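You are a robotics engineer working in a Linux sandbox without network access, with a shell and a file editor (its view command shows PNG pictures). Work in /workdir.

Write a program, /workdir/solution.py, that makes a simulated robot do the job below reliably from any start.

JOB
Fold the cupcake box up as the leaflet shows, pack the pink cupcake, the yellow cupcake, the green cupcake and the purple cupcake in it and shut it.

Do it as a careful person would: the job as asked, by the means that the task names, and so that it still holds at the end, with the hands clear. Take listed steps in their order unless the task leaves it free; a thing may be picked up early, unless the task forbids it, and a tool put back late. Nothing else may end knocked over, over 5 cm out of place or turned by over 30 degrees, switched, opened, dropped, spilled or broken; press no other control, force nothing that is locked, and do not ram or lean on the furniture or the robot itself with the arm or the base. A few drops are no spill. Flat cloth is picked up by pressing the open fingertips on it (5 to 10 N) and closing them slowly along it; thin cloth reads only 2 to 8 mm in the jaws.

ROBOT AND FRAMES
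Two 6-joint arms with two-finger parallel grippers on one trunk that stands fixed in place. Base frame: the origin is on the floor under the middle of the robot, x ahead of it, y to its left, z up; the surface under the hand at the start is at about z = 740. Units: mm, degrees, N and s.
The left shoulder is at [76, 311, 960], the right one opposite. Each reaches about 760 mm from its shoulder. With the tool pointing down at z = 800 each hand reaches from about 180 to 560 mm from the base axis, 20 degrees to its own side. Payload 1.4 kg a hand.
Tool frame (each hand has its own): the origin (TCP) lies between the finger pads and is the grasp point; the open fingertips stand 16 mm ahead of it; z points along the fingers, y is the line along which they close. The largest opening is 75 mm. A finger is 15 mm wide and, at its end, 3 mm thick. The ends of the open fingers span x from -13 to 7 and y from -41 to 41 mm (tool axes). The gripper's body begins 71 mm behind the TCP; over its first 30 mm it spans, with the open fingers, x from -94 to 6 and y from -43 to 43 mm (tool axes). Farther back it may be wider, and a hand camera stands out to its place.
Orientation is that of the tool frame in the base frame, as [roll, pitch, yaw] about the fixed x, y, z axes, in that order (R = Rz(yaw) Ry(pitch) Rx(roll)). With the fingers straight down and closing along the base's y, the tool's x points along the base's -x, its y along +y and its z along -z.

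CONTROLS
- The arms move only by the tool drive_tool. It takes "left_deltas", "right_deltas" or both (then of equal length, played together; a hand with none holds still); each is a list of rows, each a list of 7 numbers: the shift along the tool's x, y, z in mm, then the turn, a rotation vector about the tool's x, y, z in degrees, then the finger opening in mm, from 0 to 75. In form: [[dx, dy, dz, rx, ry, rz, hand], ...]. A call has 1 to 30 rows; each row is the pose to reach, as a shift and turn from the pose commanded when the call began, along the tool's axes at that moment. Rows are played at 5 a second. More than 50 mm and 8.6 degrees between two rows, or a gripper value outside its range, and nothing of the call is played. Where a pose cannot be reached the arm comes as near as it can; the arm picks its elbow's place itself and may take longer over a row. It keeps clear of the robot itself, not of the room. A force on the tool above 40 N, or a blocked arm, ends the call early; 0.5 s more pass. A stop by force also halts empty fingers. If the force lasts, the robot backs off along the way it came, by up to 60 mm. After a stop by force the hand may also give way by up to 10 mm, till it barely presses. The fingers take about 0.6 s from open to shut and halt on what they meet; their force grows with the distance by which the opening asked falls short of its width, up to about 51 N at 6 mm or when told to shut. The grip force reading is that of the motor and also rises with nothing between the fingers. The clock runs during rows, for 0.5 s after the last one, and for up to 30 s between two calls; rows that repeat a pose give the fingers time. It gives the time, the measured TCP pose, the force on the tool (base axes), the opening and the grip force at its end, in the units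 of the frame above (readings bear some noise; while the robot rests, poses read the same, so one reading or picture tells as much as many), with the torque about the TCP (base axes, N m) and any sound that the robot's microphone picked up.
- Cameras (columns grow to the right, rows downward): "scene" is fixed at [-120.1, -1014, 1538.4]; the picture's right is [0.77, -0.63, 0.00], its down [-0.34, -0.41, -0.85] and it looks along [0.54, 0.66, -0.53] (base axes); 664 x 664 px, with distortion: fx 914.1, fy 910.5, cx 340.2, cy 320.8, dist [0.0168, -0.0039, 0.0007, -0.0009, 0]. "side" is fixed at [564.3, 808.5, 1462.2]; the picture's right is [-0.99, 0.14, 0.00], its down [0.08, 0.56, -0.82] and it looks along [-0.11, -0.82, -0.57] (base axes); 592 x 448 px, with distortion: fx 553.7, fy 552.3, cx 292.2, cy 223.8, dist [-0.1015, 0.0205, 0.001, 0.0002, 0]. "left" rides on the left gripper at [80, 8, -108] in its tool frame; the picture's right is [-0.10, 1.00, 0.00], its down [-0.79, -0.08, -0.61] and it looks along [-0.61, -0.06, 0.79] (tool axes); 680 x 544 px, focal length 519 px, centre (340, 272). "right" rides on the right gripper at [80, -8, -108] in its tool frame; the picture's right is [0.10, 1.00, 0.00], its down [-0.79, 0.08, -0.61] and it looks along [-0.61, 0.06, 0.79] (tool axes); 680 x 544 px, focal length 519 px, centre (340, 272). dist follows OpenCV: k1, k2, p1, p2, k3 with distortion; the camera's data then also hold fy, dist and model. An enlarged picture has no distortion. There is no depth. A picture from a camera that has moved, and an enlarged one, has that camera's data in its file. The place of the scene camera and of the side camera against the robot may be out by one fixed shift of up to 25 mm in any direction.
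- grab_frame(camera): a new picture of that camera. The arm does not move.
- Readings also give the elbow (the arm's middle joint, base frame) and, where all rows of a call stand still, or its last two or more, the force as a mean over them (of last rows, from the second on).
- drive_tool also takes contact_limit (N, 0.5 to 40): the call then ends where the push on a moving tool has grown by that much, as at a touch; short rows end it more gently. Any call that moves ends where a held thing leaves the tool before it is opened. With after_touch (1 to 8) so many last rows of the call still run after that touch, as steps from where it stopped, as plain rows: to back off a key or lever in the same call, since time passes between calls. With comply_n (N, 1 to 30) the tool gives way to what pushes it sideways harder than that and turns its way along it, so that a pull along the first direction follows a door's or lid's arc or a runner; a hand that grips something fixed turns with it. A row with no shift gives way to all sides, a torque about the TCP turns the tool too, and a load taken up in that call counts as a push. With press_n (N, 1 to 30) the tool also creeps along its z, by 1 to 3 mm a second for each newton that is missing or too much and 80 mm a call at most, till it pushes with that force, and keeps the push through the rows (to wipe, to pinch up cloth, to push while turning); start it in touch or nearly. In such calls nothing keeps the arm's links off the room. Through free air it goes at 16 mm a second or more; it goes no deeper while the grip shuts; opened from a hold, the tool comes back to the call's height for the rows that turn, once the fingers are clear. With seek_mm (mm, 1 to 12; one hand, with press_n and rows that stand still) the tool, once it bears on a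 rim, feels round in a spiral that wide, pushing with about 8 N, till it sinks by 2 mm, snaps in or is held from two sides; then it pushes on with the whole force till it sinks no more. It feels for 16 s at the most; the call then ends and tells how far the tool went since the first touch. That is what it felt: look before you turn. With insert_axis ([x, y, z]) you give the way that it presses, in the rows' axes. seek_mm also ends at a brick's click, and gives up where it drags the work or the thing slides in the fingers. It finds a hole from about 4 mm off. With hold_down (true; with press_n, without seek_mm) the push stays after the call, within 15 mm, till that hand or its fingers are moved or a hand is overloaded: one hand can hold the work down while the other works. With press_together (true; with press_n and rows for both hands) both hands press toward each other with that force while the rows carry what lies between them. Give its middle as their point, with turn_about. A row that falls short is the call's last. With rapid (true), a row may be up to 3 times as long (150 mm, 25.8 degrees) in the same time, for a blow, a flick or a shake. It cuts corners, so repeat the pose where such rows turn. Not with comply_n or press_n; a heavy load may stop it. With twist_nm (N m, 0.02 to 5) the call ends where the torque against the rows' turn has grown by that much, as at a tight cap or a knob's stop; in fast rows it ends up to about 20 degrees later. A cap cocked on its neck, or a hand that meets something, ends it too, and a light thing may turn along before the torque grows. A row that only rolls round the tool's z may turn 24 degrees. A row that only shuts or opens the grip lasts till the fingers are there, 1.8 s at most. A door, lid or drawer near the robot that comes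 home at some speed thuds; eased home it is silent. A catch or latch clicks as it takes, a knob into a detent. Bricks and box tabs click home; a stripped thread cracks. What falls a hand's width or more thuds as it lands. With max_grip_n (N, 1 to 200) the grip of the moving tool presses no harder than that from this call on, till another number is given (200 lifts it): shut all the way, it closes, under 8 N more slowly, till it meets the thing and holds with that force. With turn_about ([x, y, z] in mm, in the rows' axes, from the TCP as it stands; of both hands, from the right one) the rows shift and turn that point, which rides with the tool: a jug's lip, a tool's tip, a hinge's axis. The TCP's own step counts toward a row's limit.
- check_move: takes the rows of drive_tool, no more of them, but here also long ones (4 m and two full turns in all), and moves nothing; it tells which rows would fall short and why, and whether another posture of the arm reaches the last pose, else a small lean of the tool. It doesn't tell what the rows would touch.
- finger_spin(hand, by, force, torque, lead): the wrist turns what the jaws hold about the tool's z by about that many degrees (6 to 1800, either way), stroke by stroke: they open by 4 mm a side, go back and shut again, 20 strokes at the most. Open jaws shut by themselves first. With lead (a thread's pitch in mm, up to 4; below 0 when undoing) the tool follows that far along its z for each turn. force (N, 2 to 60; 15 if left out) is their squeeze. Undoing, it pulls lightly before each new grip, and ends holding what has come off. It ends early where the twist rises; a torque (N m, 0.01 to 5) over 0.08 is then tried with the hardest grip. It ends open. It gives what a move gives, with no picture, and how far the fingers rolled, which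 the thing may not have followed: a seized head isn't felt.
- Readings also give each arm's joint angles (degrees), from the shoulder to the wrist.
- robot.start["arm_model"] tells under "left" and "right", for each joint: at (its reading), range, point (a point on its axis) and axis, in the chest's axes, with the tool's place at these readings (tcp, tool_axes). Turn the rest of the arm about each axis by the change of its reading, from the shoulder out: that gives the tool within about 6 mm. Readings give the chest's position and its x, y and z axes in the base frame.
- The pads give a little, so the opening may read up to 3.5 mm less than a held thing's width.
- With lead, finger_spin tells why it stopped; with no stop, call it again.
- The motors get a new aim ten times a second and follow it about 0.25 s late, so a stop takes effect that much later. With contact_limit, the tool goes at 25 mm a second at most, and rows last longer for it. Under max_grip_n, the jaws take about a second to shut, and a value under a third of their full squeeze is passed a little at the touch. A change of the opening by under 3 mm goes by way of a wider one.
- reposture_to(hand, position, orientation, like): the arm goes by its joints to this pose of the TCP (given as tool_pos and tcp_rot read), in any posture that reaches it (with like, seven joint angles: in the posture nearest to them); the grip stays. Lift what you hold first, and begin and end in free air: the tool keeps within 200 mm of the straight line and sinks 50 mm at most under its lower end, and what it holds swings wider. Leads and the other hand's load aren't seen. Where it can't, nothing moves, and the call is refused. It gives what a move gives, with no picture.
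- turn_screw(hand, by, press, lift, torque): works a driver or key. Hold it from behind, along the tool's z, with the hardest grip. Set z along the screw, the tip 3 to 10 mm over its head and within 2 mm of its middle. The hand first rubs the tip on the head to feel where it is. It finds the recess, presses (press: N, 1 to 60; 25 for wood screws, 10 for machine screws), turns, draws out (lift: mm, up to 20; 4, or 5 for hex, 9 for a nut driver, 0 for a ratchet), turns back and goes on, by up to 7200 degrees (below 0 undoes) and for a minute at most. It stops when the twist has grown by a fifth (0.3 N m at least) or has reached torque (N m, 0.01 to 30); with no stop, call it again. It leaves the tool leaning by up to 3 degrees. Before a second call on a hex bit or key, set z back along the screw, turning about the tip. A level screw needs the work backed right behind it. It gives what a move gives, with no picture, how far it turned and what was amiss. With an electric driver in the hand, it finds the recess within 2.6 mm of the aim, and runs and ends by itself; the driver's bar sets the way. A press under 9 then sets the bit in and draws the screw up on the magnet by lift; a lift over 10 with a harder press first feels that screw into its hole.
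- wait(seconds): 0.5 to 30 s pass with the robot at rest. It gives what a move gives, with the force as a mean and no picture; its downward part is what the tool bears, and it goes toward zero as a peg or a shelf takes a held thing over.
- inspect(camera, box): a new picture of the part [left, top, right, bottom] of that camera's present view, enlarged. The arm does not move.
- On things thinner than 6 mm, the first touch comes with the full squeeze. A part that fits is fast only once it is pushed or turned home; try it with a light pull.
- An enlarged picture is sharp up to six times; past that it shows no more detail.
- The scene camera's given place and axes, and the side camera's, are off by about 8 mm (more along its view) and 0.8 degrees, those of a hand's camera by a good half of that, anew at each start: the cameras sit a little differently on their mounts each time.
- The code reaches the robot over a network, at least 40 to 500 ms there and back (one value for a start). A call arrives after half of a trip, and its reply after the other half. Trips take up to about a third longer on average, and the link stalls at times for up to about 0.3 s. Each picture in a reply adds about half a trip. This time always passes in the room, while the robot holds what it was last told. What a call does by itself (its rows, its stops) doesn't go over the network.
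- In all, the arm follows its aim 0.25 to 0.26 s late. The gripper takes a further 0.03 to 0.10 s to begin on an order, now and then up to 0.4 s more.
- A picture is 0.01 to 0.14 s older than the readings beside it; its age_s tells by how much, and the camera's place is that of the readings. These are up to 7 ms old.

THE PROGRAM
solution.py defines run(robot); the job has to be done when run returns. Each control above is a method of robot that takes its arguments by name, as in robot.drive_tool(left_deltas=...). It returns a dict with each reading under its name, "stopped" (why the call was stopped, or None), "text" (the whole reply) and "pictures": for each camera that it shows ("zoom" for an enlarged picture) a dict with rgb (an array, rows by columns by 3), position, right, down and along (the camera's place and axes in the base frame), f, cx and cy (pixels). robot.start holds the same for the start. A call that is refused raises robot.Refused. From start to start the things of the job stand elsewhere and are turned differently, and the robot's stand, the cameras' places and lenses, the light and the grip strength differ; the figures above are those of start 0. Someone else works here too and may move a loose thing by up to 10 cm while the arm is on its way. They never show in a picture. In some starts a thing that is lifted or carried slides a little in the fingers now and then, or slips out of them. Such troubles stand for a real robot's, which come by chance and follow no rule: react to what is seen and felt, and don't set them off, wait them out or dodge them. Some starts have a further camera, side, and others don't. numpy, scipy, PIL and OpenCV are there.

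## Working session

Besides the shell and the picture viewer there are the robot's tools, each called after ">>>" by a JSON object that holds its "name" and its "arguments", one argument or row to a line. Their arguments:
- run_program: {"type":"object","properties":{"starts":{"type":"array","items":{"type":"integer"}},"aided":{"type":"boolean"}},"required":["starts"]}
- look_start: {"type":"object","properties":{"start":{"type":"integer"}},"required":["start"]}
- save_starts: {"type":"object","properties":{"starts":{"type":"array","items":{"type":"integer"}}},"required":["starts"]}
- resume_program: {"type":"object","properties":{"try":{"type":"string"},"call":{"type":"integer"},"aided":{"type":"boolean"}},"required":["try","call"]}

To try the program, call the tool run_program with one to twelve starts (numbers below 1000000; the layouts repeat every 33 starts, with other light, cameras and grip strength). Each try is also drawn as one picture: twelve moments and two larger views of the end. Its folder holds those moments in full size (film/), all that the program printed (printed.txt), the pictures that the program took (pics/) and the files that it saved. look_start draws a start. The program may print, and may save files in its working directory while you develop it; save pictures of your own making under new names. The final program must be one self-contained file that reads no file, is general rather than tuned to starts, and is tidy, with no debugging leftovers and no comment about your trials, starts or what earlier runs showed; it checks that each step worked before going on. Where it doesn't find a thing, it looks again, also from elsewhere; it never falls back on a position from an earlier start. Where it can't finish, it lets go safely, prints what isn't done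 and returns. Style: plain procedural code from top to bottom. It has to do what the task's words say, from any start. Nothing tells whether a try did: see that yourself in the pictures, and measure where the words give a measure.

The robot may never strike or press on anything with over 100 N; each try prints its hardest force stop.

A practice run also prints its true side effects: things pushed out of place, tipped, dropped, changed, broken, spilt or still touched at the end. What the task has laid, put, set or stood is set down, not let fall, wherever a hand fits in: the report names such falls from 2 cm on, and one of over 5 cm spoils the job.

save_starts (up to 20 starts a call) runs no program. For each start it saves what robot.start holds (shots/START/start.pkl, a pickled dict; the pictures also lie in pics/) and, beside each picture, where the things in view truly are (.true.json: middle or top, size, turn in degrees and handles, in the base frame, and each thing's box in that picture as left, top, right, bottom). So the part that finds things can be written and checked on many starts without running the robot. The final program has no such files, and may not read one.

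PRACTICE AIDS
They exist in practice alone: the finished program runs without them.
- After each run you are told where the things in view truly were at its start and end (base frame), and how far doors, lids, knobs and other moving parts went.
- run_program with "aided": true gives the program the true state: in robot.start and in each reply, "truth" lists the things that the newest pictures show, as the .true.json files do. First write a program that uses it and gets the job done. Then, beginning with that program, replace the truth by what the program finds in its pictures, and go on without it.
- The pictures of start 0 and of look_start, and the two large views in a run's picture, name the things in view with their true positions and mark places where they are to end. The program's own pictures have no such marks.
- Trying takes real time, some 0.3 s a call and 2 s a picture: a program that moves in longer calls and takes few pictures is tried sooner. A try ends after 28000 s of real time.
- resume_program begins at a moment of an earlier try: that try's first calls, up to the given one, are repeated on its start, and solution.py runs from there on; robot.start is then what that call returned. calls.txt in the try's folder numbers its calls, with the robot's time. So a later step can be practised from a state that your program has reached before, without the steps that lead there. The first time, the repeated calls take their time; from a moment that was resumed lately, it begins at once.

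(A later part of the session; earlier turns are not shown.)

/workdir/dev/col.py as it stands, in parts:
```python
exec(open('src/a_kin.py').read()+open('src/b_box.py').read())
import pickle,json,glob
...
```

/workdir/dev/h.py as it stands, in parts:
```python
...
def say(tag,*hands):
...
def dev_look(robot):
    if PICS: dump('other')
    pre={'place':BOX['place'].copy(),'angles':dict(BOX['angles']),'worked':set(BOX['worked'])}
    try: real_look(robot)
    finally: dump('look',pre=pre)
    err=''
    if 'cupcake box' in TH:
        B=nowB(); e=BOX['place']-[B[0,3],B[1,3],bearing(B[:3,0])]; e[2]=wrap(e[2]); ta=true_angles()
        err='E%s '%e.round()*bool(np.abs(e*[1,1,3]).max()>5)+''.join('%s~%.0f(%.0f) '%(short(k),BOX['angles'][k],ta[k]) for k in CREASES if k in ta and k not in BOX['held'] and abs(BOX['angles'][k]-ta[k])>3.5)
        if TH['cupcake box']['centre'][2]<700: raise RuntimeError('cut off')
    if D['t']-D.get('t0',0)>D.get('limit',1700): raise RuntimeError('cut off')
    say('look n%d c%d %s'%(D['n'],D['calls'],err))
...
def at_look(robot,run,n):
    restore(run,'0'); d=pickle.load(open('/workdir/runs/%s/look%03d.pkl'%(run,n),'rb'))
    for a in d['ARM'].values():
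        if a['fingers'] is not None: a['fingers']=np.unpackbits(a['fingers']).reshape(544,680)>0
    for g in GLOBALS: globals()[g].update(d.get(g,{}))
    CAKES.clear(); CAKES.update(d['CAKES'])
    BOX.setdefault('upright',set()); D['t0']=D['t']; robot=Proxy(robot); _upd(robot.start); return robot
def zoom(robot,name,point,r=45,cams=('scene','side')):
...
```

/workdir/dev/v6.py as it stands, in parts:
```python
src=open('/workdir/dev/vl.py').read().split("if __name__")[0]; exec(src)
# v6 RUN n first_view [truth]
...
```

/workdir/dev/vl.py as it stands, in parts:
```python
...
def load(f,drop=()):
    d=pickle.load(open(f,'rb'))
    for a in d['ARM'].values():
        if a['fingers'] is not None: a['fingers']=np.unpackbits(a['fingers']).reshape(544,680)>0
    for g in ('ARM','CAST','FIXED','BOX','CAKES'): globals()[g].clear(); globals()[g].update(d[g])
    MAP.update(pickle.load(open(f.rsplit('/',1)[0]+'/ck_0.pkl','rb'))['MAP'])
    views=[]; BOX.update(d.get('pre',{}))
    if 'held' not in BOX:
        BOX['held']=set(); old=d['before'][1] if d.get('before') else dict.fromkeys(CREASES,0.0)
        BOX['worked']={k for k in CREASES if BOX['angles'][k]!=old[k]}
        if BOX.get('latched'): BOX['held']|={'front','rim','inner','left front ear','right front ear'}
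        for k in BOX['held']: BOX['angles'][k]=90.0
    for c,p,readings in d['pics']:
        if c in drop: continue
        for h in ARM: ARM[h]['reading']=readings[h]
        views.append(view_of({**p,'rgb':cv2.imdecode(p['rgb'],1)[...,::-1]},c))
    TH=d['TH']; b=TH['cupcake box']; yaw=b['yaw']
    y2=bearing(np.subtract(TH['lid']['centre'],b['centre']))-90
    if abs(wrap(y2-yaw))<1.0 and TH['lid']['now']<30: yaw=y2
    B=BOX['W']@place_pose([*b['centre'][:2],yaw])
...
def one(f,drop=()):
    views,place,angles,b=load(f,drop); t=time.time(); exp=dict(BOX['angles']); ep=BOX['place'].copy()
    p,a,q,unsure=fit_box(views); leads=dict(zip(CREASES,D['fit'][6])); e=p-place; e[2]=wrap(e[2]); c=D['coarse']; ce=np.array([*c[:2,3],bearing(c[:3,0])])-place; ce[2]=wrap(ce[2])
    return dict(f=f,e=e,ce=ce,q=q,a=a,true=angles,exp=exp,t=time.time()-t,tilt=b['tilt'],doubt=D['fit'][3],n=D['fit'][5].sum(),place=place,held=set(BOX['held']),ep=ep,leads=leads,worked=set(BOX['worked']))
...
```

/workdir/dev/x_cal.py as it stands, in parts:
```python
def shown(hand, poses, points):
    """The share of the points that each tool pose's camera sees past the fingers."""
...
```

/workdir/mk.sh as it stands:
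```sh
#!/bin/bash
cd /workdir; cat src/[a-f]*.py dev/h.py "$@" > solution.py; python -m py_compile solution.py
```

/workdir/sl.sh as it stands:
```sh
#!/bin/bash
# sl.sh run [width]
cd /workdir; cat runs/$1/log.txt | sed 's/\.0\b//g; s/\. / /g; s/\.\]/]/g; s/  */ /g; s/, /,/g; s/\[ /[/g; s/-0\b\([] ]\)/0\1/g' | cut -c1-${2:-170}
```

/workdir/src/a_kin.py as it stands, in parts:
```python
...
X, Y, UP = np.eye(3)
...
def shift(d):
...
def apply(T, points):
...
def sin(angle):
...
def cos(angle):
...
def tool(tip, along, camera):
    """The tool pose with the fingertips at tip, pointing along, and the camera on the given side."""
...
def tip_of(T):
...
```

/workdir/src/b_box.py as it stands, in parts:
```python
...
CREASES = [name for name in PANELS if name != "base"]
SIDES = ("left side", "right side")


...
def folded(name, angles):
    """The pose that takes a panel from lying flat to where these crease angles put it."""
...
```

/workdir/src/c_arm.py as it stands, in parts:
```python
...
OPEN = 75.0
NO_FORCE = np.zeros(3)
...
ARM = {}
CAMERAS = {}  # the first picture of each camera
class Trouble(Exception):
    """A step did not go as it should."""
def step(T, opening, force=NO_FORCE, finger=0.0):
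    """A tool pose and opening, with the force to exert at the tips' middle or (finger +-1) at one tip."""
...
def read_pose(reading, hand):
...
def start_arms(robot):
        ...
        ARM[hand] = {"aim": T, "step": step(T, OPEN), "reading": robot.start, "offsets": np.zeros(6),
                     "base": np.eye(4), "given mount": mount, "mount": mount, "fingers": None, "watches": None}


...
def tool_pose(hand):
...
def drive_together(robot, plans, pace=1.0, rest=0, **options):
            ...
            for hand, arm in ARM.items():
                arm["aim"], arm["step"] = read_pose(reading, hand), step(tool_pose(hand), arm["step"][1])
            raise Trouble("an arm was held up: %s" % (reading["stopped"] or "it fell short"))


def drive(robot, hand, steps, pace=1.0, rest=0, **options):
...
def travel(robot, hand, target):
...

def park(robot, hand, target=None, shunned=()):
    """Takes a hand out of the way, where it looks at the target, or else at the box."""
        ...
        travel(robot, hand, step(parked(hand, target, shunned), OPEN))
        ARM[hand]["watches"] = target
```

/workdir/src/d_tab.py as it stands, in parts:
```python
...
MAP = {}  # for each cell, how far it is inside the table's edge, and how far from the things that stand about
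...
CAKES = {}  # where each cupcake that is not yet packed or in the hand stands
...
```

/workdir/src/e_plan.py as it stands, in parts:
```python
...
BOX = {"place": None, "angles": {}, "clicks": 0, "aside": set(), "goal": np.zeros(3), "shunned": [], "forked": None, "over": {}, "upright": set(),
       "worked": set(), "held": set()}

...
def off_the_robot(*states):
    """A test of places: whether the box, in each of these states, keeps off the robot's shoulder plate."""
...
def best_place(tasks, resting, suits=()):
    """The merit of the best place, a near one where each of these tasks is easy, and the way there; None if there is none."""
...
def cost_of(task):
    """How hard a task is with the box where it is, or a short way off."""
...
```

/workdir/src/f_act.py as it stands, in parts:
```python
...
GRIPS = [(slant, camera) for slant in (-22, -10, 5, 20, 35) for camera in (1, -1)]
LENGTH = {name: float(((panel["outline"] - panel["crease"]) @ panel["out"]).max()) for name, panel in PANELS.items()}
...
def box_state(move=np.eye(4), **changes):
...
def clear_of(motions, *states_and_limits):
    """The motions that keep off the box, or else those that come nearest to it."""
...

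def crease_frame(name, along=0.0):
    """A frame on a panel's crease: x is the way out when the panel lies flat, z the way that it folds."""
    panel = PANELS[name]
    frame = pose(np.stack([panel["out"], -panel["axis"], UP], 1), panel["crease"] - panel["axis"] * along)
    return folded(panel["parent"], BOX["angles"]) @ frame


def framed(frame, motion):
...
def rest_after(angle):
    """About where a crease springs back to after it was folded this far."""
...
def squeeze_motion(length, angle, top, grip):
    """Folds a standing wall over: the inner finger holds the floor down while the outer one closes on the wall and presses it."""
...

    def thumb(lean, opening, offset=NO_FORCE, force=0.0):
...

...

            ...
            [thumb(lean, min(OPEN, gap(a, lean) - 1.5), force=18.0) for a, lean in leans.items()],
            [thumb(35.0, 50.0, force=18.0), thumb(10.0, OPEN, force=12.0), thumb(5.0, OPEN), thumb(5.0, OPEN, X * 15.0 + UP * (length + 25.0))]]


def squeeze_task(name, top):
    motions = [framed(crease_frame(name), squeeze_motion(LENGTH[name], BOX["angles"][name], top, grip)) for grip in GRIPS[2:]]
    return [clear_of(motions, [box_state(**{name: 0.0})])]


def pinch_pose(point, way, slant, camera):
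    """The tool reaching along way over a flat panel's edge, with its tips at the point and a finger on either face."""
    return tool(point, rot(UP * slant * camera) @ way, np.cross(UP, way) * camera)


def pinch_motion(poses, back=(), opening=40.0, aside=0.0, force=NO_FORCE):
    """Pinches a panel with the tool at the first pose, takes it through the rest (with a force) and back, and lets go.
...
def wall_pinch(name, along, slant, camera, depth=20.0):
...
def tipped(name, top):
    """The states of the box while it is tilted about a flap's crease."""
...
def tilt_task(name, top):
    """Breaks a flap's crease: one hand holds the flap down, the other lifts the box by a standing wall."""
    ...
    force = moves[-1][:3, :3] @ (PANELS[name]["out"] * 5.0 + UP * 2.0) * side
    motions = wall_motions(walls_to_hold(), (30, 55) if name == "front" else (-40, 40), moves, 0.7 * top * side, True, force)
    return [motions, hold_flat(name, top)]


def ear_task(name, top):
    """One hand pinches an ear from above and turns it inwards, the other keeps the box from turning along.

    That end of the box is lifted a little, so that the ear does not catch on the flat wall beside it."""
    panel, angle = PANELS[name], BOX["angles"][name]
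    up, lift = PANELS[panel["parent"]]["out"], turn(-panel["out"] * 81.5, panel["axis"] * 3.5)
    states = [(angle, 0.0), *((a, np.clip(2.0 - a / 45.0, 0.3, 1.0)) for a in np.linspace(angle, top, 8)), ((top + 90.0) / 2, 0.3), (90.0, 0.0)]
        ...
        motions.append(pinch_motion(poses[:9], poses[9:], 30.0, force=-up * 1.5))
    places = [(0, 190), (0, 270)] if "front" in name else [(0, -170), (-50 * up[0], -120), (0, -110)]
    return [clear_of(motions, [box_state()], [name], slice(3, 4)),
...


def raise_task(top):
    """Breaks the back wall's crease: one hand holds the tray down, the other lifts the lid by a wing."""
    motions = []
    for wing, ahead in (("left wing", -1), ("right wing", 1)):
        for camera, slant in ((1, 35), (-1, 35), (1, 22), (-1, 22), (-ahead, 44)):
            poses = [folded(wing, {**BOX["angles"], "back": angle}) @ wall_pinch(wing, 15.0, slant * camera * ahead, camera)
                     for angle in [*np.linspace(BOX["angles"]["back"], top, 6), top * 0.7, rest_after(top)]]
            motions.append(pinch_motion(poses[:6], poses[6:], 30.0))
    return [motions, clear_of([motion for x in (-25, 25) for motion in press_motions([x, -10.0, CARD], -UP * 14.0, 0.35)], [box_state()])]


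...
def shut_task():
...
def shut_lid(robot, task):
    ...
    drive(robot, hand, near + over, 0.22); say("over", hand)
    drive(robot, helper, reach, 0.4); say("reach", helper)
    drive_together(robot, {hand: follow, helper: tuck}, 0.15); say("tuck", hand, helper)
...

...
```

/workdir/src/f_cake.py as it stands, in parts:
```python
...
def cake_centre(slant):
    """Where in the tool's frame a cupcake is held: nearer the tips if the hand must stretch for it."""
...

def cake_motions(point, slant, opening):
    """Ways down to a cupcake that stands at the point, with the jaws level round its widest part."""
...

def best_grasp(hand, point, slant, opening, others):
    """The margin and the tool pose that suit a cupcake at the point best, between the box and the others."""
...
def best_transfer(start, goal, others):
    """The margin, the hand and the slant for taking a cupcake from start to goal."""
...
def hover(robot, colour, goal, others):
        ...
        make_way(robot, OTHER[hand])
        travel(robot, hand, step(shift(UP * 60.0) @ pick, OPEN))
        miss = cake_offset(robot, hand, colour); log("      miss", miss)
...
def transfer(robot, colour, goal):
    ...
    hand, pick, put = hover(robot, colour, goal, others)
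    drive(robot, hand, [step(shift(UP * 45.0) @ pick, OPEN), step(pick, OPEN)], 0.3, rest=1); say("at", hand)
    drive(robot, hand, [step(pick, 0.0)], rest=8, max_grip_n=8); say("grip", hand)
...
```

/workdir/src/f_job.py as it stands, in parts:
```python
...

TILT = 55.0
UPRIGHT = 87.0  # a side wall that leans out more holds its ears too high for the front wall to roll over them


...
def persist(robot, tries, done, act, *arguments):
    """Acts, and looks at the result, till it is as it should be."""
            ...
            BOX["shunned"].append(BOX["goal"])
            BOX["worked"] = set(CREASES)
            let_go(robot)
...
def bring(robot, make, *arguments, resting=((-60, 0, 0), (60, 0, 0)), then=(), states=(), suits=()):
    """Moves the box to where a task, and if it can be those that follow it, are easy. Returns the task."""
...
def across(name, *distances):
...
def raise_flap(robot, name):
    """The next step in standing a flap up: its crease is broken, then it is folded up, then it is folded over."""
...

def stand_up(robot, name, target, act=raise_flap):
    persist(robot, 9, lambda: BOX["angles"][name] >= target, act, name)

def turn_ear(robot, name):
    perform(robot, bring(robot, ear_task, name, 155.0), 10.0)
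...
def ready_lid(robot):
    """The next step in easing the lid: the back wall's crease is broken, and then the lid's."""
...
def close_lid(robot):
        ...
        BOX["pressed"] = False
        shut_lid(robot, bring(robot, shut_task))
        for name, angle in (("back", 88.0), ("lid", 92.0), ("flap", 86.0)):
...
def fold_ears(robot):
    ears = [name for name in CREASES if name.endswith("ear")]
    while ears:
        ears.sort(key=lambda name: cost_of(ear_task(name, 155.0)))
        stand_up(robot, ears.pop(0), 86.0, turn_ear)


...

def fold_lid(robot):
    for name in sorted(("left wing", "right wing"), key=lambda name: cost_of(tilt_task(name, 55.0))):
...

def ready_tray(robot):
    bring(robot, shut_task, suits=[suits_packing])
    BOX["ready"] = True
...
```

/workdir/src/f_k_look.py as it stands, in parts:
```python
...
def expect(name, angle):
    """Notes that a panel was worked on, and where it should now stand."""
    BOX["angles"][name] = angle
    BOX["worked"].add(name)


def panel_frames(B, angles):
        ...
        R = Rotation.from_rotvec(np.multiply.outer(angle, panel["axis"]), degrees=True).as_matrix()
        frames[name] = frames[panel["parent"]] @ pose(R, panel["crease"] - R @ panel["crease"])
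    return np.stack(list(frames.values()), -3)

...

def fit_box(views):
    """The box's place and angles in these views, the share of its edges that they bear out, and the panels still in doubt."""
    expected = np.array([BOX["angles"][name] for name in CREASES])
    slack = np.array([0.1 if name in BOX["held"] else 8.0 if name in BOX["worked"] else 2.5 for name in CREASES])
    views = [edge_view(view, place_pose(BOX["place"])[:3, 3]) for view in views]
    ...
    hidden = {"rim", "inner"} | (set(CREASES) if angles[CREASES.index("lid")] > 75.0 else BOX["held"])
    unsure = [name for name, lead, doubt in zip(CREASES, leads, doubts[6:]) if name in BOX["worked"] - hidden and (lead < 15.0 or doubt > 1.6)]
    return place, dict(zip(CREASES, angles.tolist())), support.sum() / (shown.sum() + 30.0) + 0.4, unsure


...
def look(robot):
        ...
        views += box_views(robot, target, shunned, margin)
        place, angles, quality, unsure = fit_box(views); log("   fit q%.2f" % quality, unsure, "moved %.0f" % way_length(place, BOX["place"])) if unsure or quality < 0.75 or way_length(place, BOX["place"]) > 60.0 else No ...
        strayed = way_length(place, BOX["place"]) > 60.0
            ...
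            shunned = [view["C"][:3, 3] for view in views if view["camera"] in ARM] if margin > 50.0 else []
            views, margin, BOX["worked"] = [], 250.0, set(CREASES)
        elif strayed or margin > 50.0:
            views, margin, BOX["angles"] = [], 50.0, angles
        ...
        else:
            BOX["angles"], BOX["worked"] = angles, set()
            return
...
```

```bash
cd /workdir
python - <<'E'
def sub(f,*pairs):
    s=open(f).read()
    for a,b in pairs:
        assert s.count(a)==1,(f,a,s.count(a))
        s=s.replace(a,b)
    open(f,'w').write(s)
def between(f,a,b):
    s=open(f).read(); return s[s.index(a):s.index(b)] if b else s[s.index(a):]
f='src/f_k_look.py'
sub(f,('''    """Notes that a panel was worked on, and where it should now stand."""
    BOX["angles"][name] = angle
    BOX["worked"].add(name)
''','''    """Notes where a panel stood before it was worked on, and where it should now stand."""
    BOX["worked"].setdefault(name, BOX["angles"][name])
    BOX["angles"][name] = angle


def doubt_all():
    BOX["worked"] = {**BOX["angles"], **BOX["worked"]}
'''),
(between(f,'def fit_box','    slack = np.array'),'''def fit_box(views, guess):
    """The share of the box's edges that these views bear out, its place and angles, and the panels still in doubt."""
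    expected = np.array([guess[name] for name in CREASES])
'''),
('if name in BOX["worked"] - hidden and','if name in BOX["worked"].keys() - hidden and'),
('    return place, dict(zip(CREASES, angles.tolist())), support.sum() / (shown.sum() + 30.0) + 0.4, unsure\n','''    return support.sum() / (shown.sum() + 30.0) + 0.4, place, dict(zip(CREASES, angles.tolist())), unsure


def best_fit(views):
    """Fits the box as it should now be and, if that is not borne out, as it was before the work, and as half done."""
    fits, before = [], {**BOX["angles"], **BOX["worked"]}
    for share in (1.0, 0.0, 0.5):
        fits.append(fit_box(views, {name: before[name] + share * (angle - before[name]) for name, angle in BOX["angles"].items()}))
        if fits[-1][0] > 0.77 or before == BOX["angles"]:
            break
    return max(fits, key=lambda fit: fit[0])
'''),
('place, angles, quality, unsure = fit_box(views);','quality, place, angles, unsure = best_fit(views);'),
('''            views, margin, BOX["worked"] = [], 250.0, set(CREASES)
''','''            views, margin = [], 250.0
            doubt_all()
'''),
('BOX["angles"], BOX["worked"] = angles, set()','BOX["angles"], BOX["worked"] = angles, {}'))
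sub('src/e_plan.py',('"worked": set()','"worked": {}'))
f='src/c_arm.py'
sub(f,('"fingers": None, "watches": None}','"fingers": None, "watches": None, "adrift": False}'),
('''                arm["aim"], arm["step"] = read_pose(reading, hand), step(tool_pose(hand), arm["step"][1])
''','''                arm["aim"], arm["step"], arm["adrift"] = read_pose(reading, hand), step(tool_pose(hand), arm["step"][1]), True
'''),
('''def park(robot''','''def anchor(robot, hand):
    """After a stop the commanded pose is known only roughly: commands it anew, with the hand in free air."""
    arm, T = ARM[hand], ARM[hand]["aim"]
    try:
        reading = robot.reposture_to(hand=hand, position=T[:3, 3].tolist(), like=list(arm["reading"][hand + "_joint angles"]),
                                     orientation=Rotation.from_matrix(T[:3, :3]).as_euler("xyz", degrees=True).tolist())
    except robot.Refused as refusal:
        print("The %s arm keeps its pose:" % hand, refusal)
    else:
        arm["reading"], arm["adrift"] = reading, False; say("anchor", hand)


def park(robot'''),
('''        ARM[hand]["watches"] = target
''','''        ARM[hand]["watches"] = target
    if ARM[hand]["adrift"]:
        anchor(robot, hand)
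'''))
f='src/f_act.py'
sub(f,('(30, 55) if name == "front"','(15, 35) if name == "front"'),
('[thumb(35.0, 50.0, force=18.0), thumb(10.0, OPEN, force=12.0)','[thumb(35.0, 50.0, force=13.0), thumb(10.0, OPEN, force=10.0)'),
('''    That end of the box is lifted a little, so that the ear does not catch on the flat wall beside it."""''','''    The first time, that end of the box is lifted a little, so that the ear does not catch on the flat wall beside it."""'''),
('panel["axis"] * 3.5)','panel["axis"] * 3.5 * (angle < 60.0))'),
('if "front" in name else [(0, -170)','if "front" in name or BOX["angles"]["front"] > 5.0 else [(0, -170)'),
(between(f,'def raise_task','    return [motions, clear_of([motion for x in (-25, 25)'),'''def raise_task(top):
    """Breaks the back wall's crease: one hand holds the tray down, the other lifts the lid by its flap."""
    angles = [*np.linspace(BOX["angles"]["back"], top, 6), top * 0.7, rest_after(top)]
    motions = []
    for grip in GRIPS:
        poses = [folded("flap", {**BOX["angles"], "back": angle}) @ wall_pinch("flap", 0.0, *grip) for angle in angles]
        motions.append(pinch_motion(poses[:6], poses[6:], 30.0))
'''),
('''    drive(robot, helper, reach, 0.4); say''','''    if (tip_of(tool_pose(hand)) - tip_of(over[-1][0]))[2] > 7.5:
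        drive(robot, hand, over[-2::-1] + near[::-1], 0.22)
        raise Trouble("the lid does not go down")
    drive(robot, helper, reach, 0.4); say'''))
f='src/f_cake.py'
sub(f,(between(f,'def cake_motions','def best_grasp'),'''def backed_off(T, distance, opening):
    """A grasp's pose some way back: above it or, for a wide open hand that stretches far, along its fingers."""
    return step(shift(distance * (-T[:3, 2] if opening == OPEN and T[2, 2] > -0.76 else UP)) @ T, opening)


def cake_motions(point, slant, opening):
    """Ways down to a cupcake that stands at the point, with the jaws level round its widest part."""
    motions = []
    for camera in map(heading, range(0, 360, 10)):
        T = tool(NO_FORCE, -camera * sin(slant) - UP * cos(slant), camera)
        T = shift(point + UP * (20.0 if slant < 40 else 25.0) - apply(T, cake_centre(slant))) @ T
        motions.append([[backed_off(T, distance, opening) for distance in (60.0, 30.0, 0.0)]])
    return motions


'''),
('travel(robot, hand, step(shift(UP * 60.0) @ pick, OPEN))','travel(robot, hand, backed_off(pick, 60.0, OPEN))'),
('[step(shift(UP * 45.0) @ pick, OPEN), step(pick, OPEN)]','[backed_off(pick, 50.0, OPEN), step(pick, OPEN)]'))
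f='src/f_job.py'
sub(f,('BOX["worked"] = set(CREASES)','doubt_all()'),
(between(f,'def fold_lid','def ready_tray'),'''def work_on_lid(robot):
    """The next step in readying the lid. The wings are folded over last, so that nothing bends them back again."""
    angles = BOX["angles"]
    flat, leaning = ([name for name in WINGS if angles[name] < least] for least in (45.0, 92.5 if angles["back"] < 8.0 else 89.5))
    ears = [name for name in EARS if "back" in name and angles[name] < 82.0 and angles["back"] < 8.0]
    if flat:
        raise_flap(robot, min(flat, key=lambda name: (angles[name] < 9.0, cost_of(tilt_task(name, TILT)))))
    elif angles["flap"] < 35.0:
        raise_flap(robot, "flap")
    elif ears:
        turn_ear(robot, ears[0])
    elif leaning:
        raise_flap(robot, min(leaning, key=lambda name: cost_of(squeeze_task(name, 172.0))))
    else:
        ready_lid(robot)


def fold_lid(robot):
    persist(robot, 24, lambda: BOX["angles"]["back"] > 28.0 and min(map(BOX["angles"].get, WINGS)) >= 89.5, work_on_lid)


'''),
('''    ears = [name for name in CREASES if name.endswith("ear")]
''','''    ears = list(EARS)
'''),
('''        stand_up(robot, ears.pop(0), 86.0, turn_ear)
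''','''        name = ears.pop(0)
        persist(robot, 6, lambda: BOX["angles"][name] >= 85.0, turn_ear, name)
'''),
(between(f,'def stand_up','def turn_ear'),''),
('shut_lid(robot, bring(robot, shut_task))','shut_lid(robot, bring(robot, shut_task, resting=UNDER_TRAY))'),
('bring(robot, shut_task, suits=[suits_packing])','bring(robot, shut_task, resting=UNDER_TRAY, suits=[suits_packing])'),
('TILT = 55.0\n','TILT = 55.0\nUNDER_TRAY = [(x, y, 0) for x in (-70, 70) for y in (-90, 75)]\n'))
sub('src/b_box.py',('SIDES = ("left side", "right side")\n','SIDES, WINGS, EARS = ([name for name in CREASES if name.endswith(kind)] for kind in ("side", "wing", "ear"))\n'))
f='src/f_act.py'
sub(f,(between(f,'def squeeze_task','def pinch_pose'),'''def squeeze_task(name, top):
    """Folds a side wall or a wing over. A lid that is off the table is pressed down flat on the way."""
    flat = {"back": 0.0, "lid": 0.0}
    frame = crease_frame(name, flat)
    motions = [framed(frame, squeeze_motion(LENGTH[name], BOX["angles"][name], top, grip)) for grip in GRIPS[2:]]
    return [clear_of(motions, [box_state(**flat, **{name: 0.0})])]


'''),
('def crease_frame(name, along=0.0):','def crease_frame(name, angles=None):'),
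('panel["crease"] - panel["axis"] * along)\n    return folded(panel["parent"], BOX["angles"]) @ frame','panel["crease"])\n    return folded(panel["parent"], angles or BOX["angles"]) @ frame'))
sub('dev/h.py',("'worked':set(BOX['worked'])","'worked':dict(BOX['worked'])"),("BOX.setdefault('upright',set());","BOX['worked']={}; [a.setdefault('adrift',False) for a in ARM.values()];"))
sub('dev/vl.py',("p,a,q,unsure=fit_box(views);","q,p,a,unsure=best_fit(views);"),("    if 'held' not in BOX:","    if isinstance(BOX.get('worked'),set): BOX['worked']={k:d['BOX']['angles'][k] for k in BOX['worked']}\n    if 'held' not in BOX:"),("BOX['worked']={k for k in CREASES if","BOX['worked']={k:old[k] for k in CREASES if"))
E
grep -n "crease_frame(" src/*.py | grep -v 'crease_frame("[a-z]*")\|crease_frame(name)' | cut -c1-120
cat > dev/t16.py <<'E'
exec(open('/workdir/dev/lib.py').read())
def at(run,n):
    d=pickle.load(open('/workdir/runs/%s/look%03d.pkl'%(run,n),'rb')); ck=pickle.load(open('/workdir/runs/%s/ck_0.pkl'%run,'rb'))
    for g in ('ARM','BOX'): globals()[g].update(d[g])
    CAKES.clear(); CAKES.update(d['CAKES']); MAP.update(ck['MAP']); CAMERAS.update(ck['CAMERAS']); BOX['shunned']=[]
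def show(tag,task,resting=((-60,0,0),(60,0,0)),states=(),suits=()):
    t=time.time(); m,w=best_place([task],np.array(resting),[off_the_robot(box_state(),*states),*suits]); print('  ',tag,[len(x) for x in task],'%.0f'%m,w is not None and np.round(w).tolist(),'%.0fs'%(time.time()-t))
if __name__=='__main__':
  for run,n in (('088_start4',54),('088_start4',56),('088_start14',56),('088_start0',51),('088_start5',58)):
    at(run,n); print(run,n,BOX['place'].round(),{k:round(v) for k,v in BOX['angles'].items() if k in('flap','back','lid')})
    show('raise',raise_task(50.),states=[box_state(back=25.),box_state(back=50.)]); show('ear',ear_task('right back ear',155.))
    BOX['angles'].update(back=41.,lid=10.); show('shut',shut_task(),UNDER_TRAY,suits=[suits_packing])
  for run,n in (('088_start4',31),('088_start14',35)):
    at(run,n); BOX['angles']['front']=0.; show('tiltF',tilt_task('front',32.),across('front',0,30),tipped('front',32.))
  at('088_start16',8); print(best_transfer(CAKES['purple'],np.array([560,120,740.]),[s for c,s in CAKES.items() if c!='purple']))
E
python dev/t16.py
```

```text
src/f_act.py:46:def crease_frame(name, angles=None):
src/f_act.py:179:    frame = crease_frame(name, flat)
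088_start4 54 [ 612. -200.   30.] {'back': 0, 'lid': 0, 'flap': 45}
   raise [10, 78] 9 [[520.0, -120.0, 15.0]] 0s
   ear [5, 129] 9 [[520.0, -200.0, 15.0]] 1s
   shut [8, 8] 1 [[520.0, 80.0, 165.0]] 1s
088_start4 56 [490. -82.  15.] {'back': 1, 'lid': 8, 'flap': 46}
   raise [10, 77] 10 [] 0s
   ear [5, 33] -30 False 10s
   shut [8, 8] 1 [[520.0, 0.0, 90.0], [520.0, 80.0, 165.0]] 1s
088_start14 56 [ 533. -158.   31.] {'back': 3, 'lid': 0, 'flap': 46}
   raise [10, 78] 9 [[520.0, -120.0, 15.0]] 0s
   ear [5, 90] 10 [] 0s
   shut [8, 8] 6 [[440.0, -40.0, 165.0]] 1s
088_start0 51 [ 566. -201. -329.] {'back': 1, 'lid': 1, 'flap': 46}
   raise [10, 78] 9 [[520.0, -120.0, -345.0]] 0s
   ear [5, 109] 10 [[520.0, -200.0, -330.0]] 0s
   shut [8, 8] 6 [[440.0, -40.0, -195.0]] 0s
088_start5 58 [ 537. -202.  390.] {'back': 3, 'lid': 1, 'flap': 45}
   raise [10, 78] 9 [[480.0, -160.0, 375.0]] 0s
   ear [5, 37] 12 [] 0s
   shut [8, 8] 6 [[400.0, 40.0, 525.0]] 2s
   tiltF [28, 10] -1 [[440.0, -200.0, 180.0]] 7s
   tiltF [28, 12] 2 [[360.0, -120.0, 330.0]] 9s
(np.float64(0.7150361374650362), 'right', 50)
```

```bash
cd /workdir; ls; wc -l src/*.py dev/h.py dev/e19.py; cat mk.sh; cat dev/e19.py; cat dev/e21.py; cat ss.sh
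```

```text
__pycache__
dev
dry.sh
geo.py
mk.sh
mont.py
pics
runs
shots
sl.sh
solution.py
src
ss.sh
start0
summ.py
topv.py
   141 src/a_kin.py
    52 src/b_box.py
   229 src/c_arm.py
   256 src/d_see.py
    89 src/d_tab.py
   169 src/e_plan.py
   515 src/f_act.py
   160 src/f_cake.py
   330 src/f_job.py
   292 src/f_k_look.py
   102 dev/h.py
     2 dev/e19.py
  2337 total
#!/bin/bash
cd /workdir; cat src/[a-f]*.py dev/h.py "$@" > solution.py; python -m py_compile solution.py
look=dev_look
def run(robot): go(robot,0,7)
look=truth_look
LIFT=7.0
def run(robot):
    robot=at_look(robot,'084_start4',24)
    task=ear_task('left back ear',155.,LIFT); log(len(task[0]))
    Bi=np.eye(4)
    task[1]=[m for m in task[1] if tip_of(m[1][0][0])[1]>300]
    hand,(above,near,take,work,leave),help=prepare(task); helper=OTHER[hand]
    travel(robot,helper,help[0][0]); drive(robot,helper,help[0][1:],0.6); drive(robot,helper,help[1],0.2); say('hold',helper)
    travel(robot,hand,above[0]); drive(robot,hand,near,.18); drive(robot,hand,take,.2,rest=3); say('take',hand)
    for w in work:
        drive(robot,hand,[w],0.5); say(str(ARM[hand]['reading'][hand+'_moment']),hand,helper)
        if abs(TH['cupcake box']['yaw']+14)>25: zoom(robot,'a',apply(nowB(),[-76,100,10]),60); break
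#!/bin/bash
# short log: ss.sh run from-mark
cd /workdir; ./sl.sh $1 400 | sed -n "/MARK ${2:-1}/,\$p" | python3 -c "
import sys,re
skip=False
for l in sys.stdin:
    l=l.rstrip()
    if l.startswith(' place'): skip='[[' in l; print(' >'+l.split('->')[1].rsplit(' ',1)[0],end=''); continue
    if l.startswith('=='): print(); print(l[3:].replace('_task','').replace(chr(39),''),end=''); pend=[]; continue
    if l.startswith(' carried'): pend=[]; print(' c'+l[8:].split(' for')[0],end=''); continue
    if l.startswith(('TROUBLE','FAILED','MARK')): print(' !'+l[:70],end=''); continue
    m=re.findall(r'\b[a-zA-Z]+=-?\d+',l)
    if l.startswith(' felt'): print(l,end='')
    if m and l.startswith(('work','left','look','alone','over','tuck','press')): print(' '+l[0]+l[3]+':'+','.join(m),end='')
print()"
```

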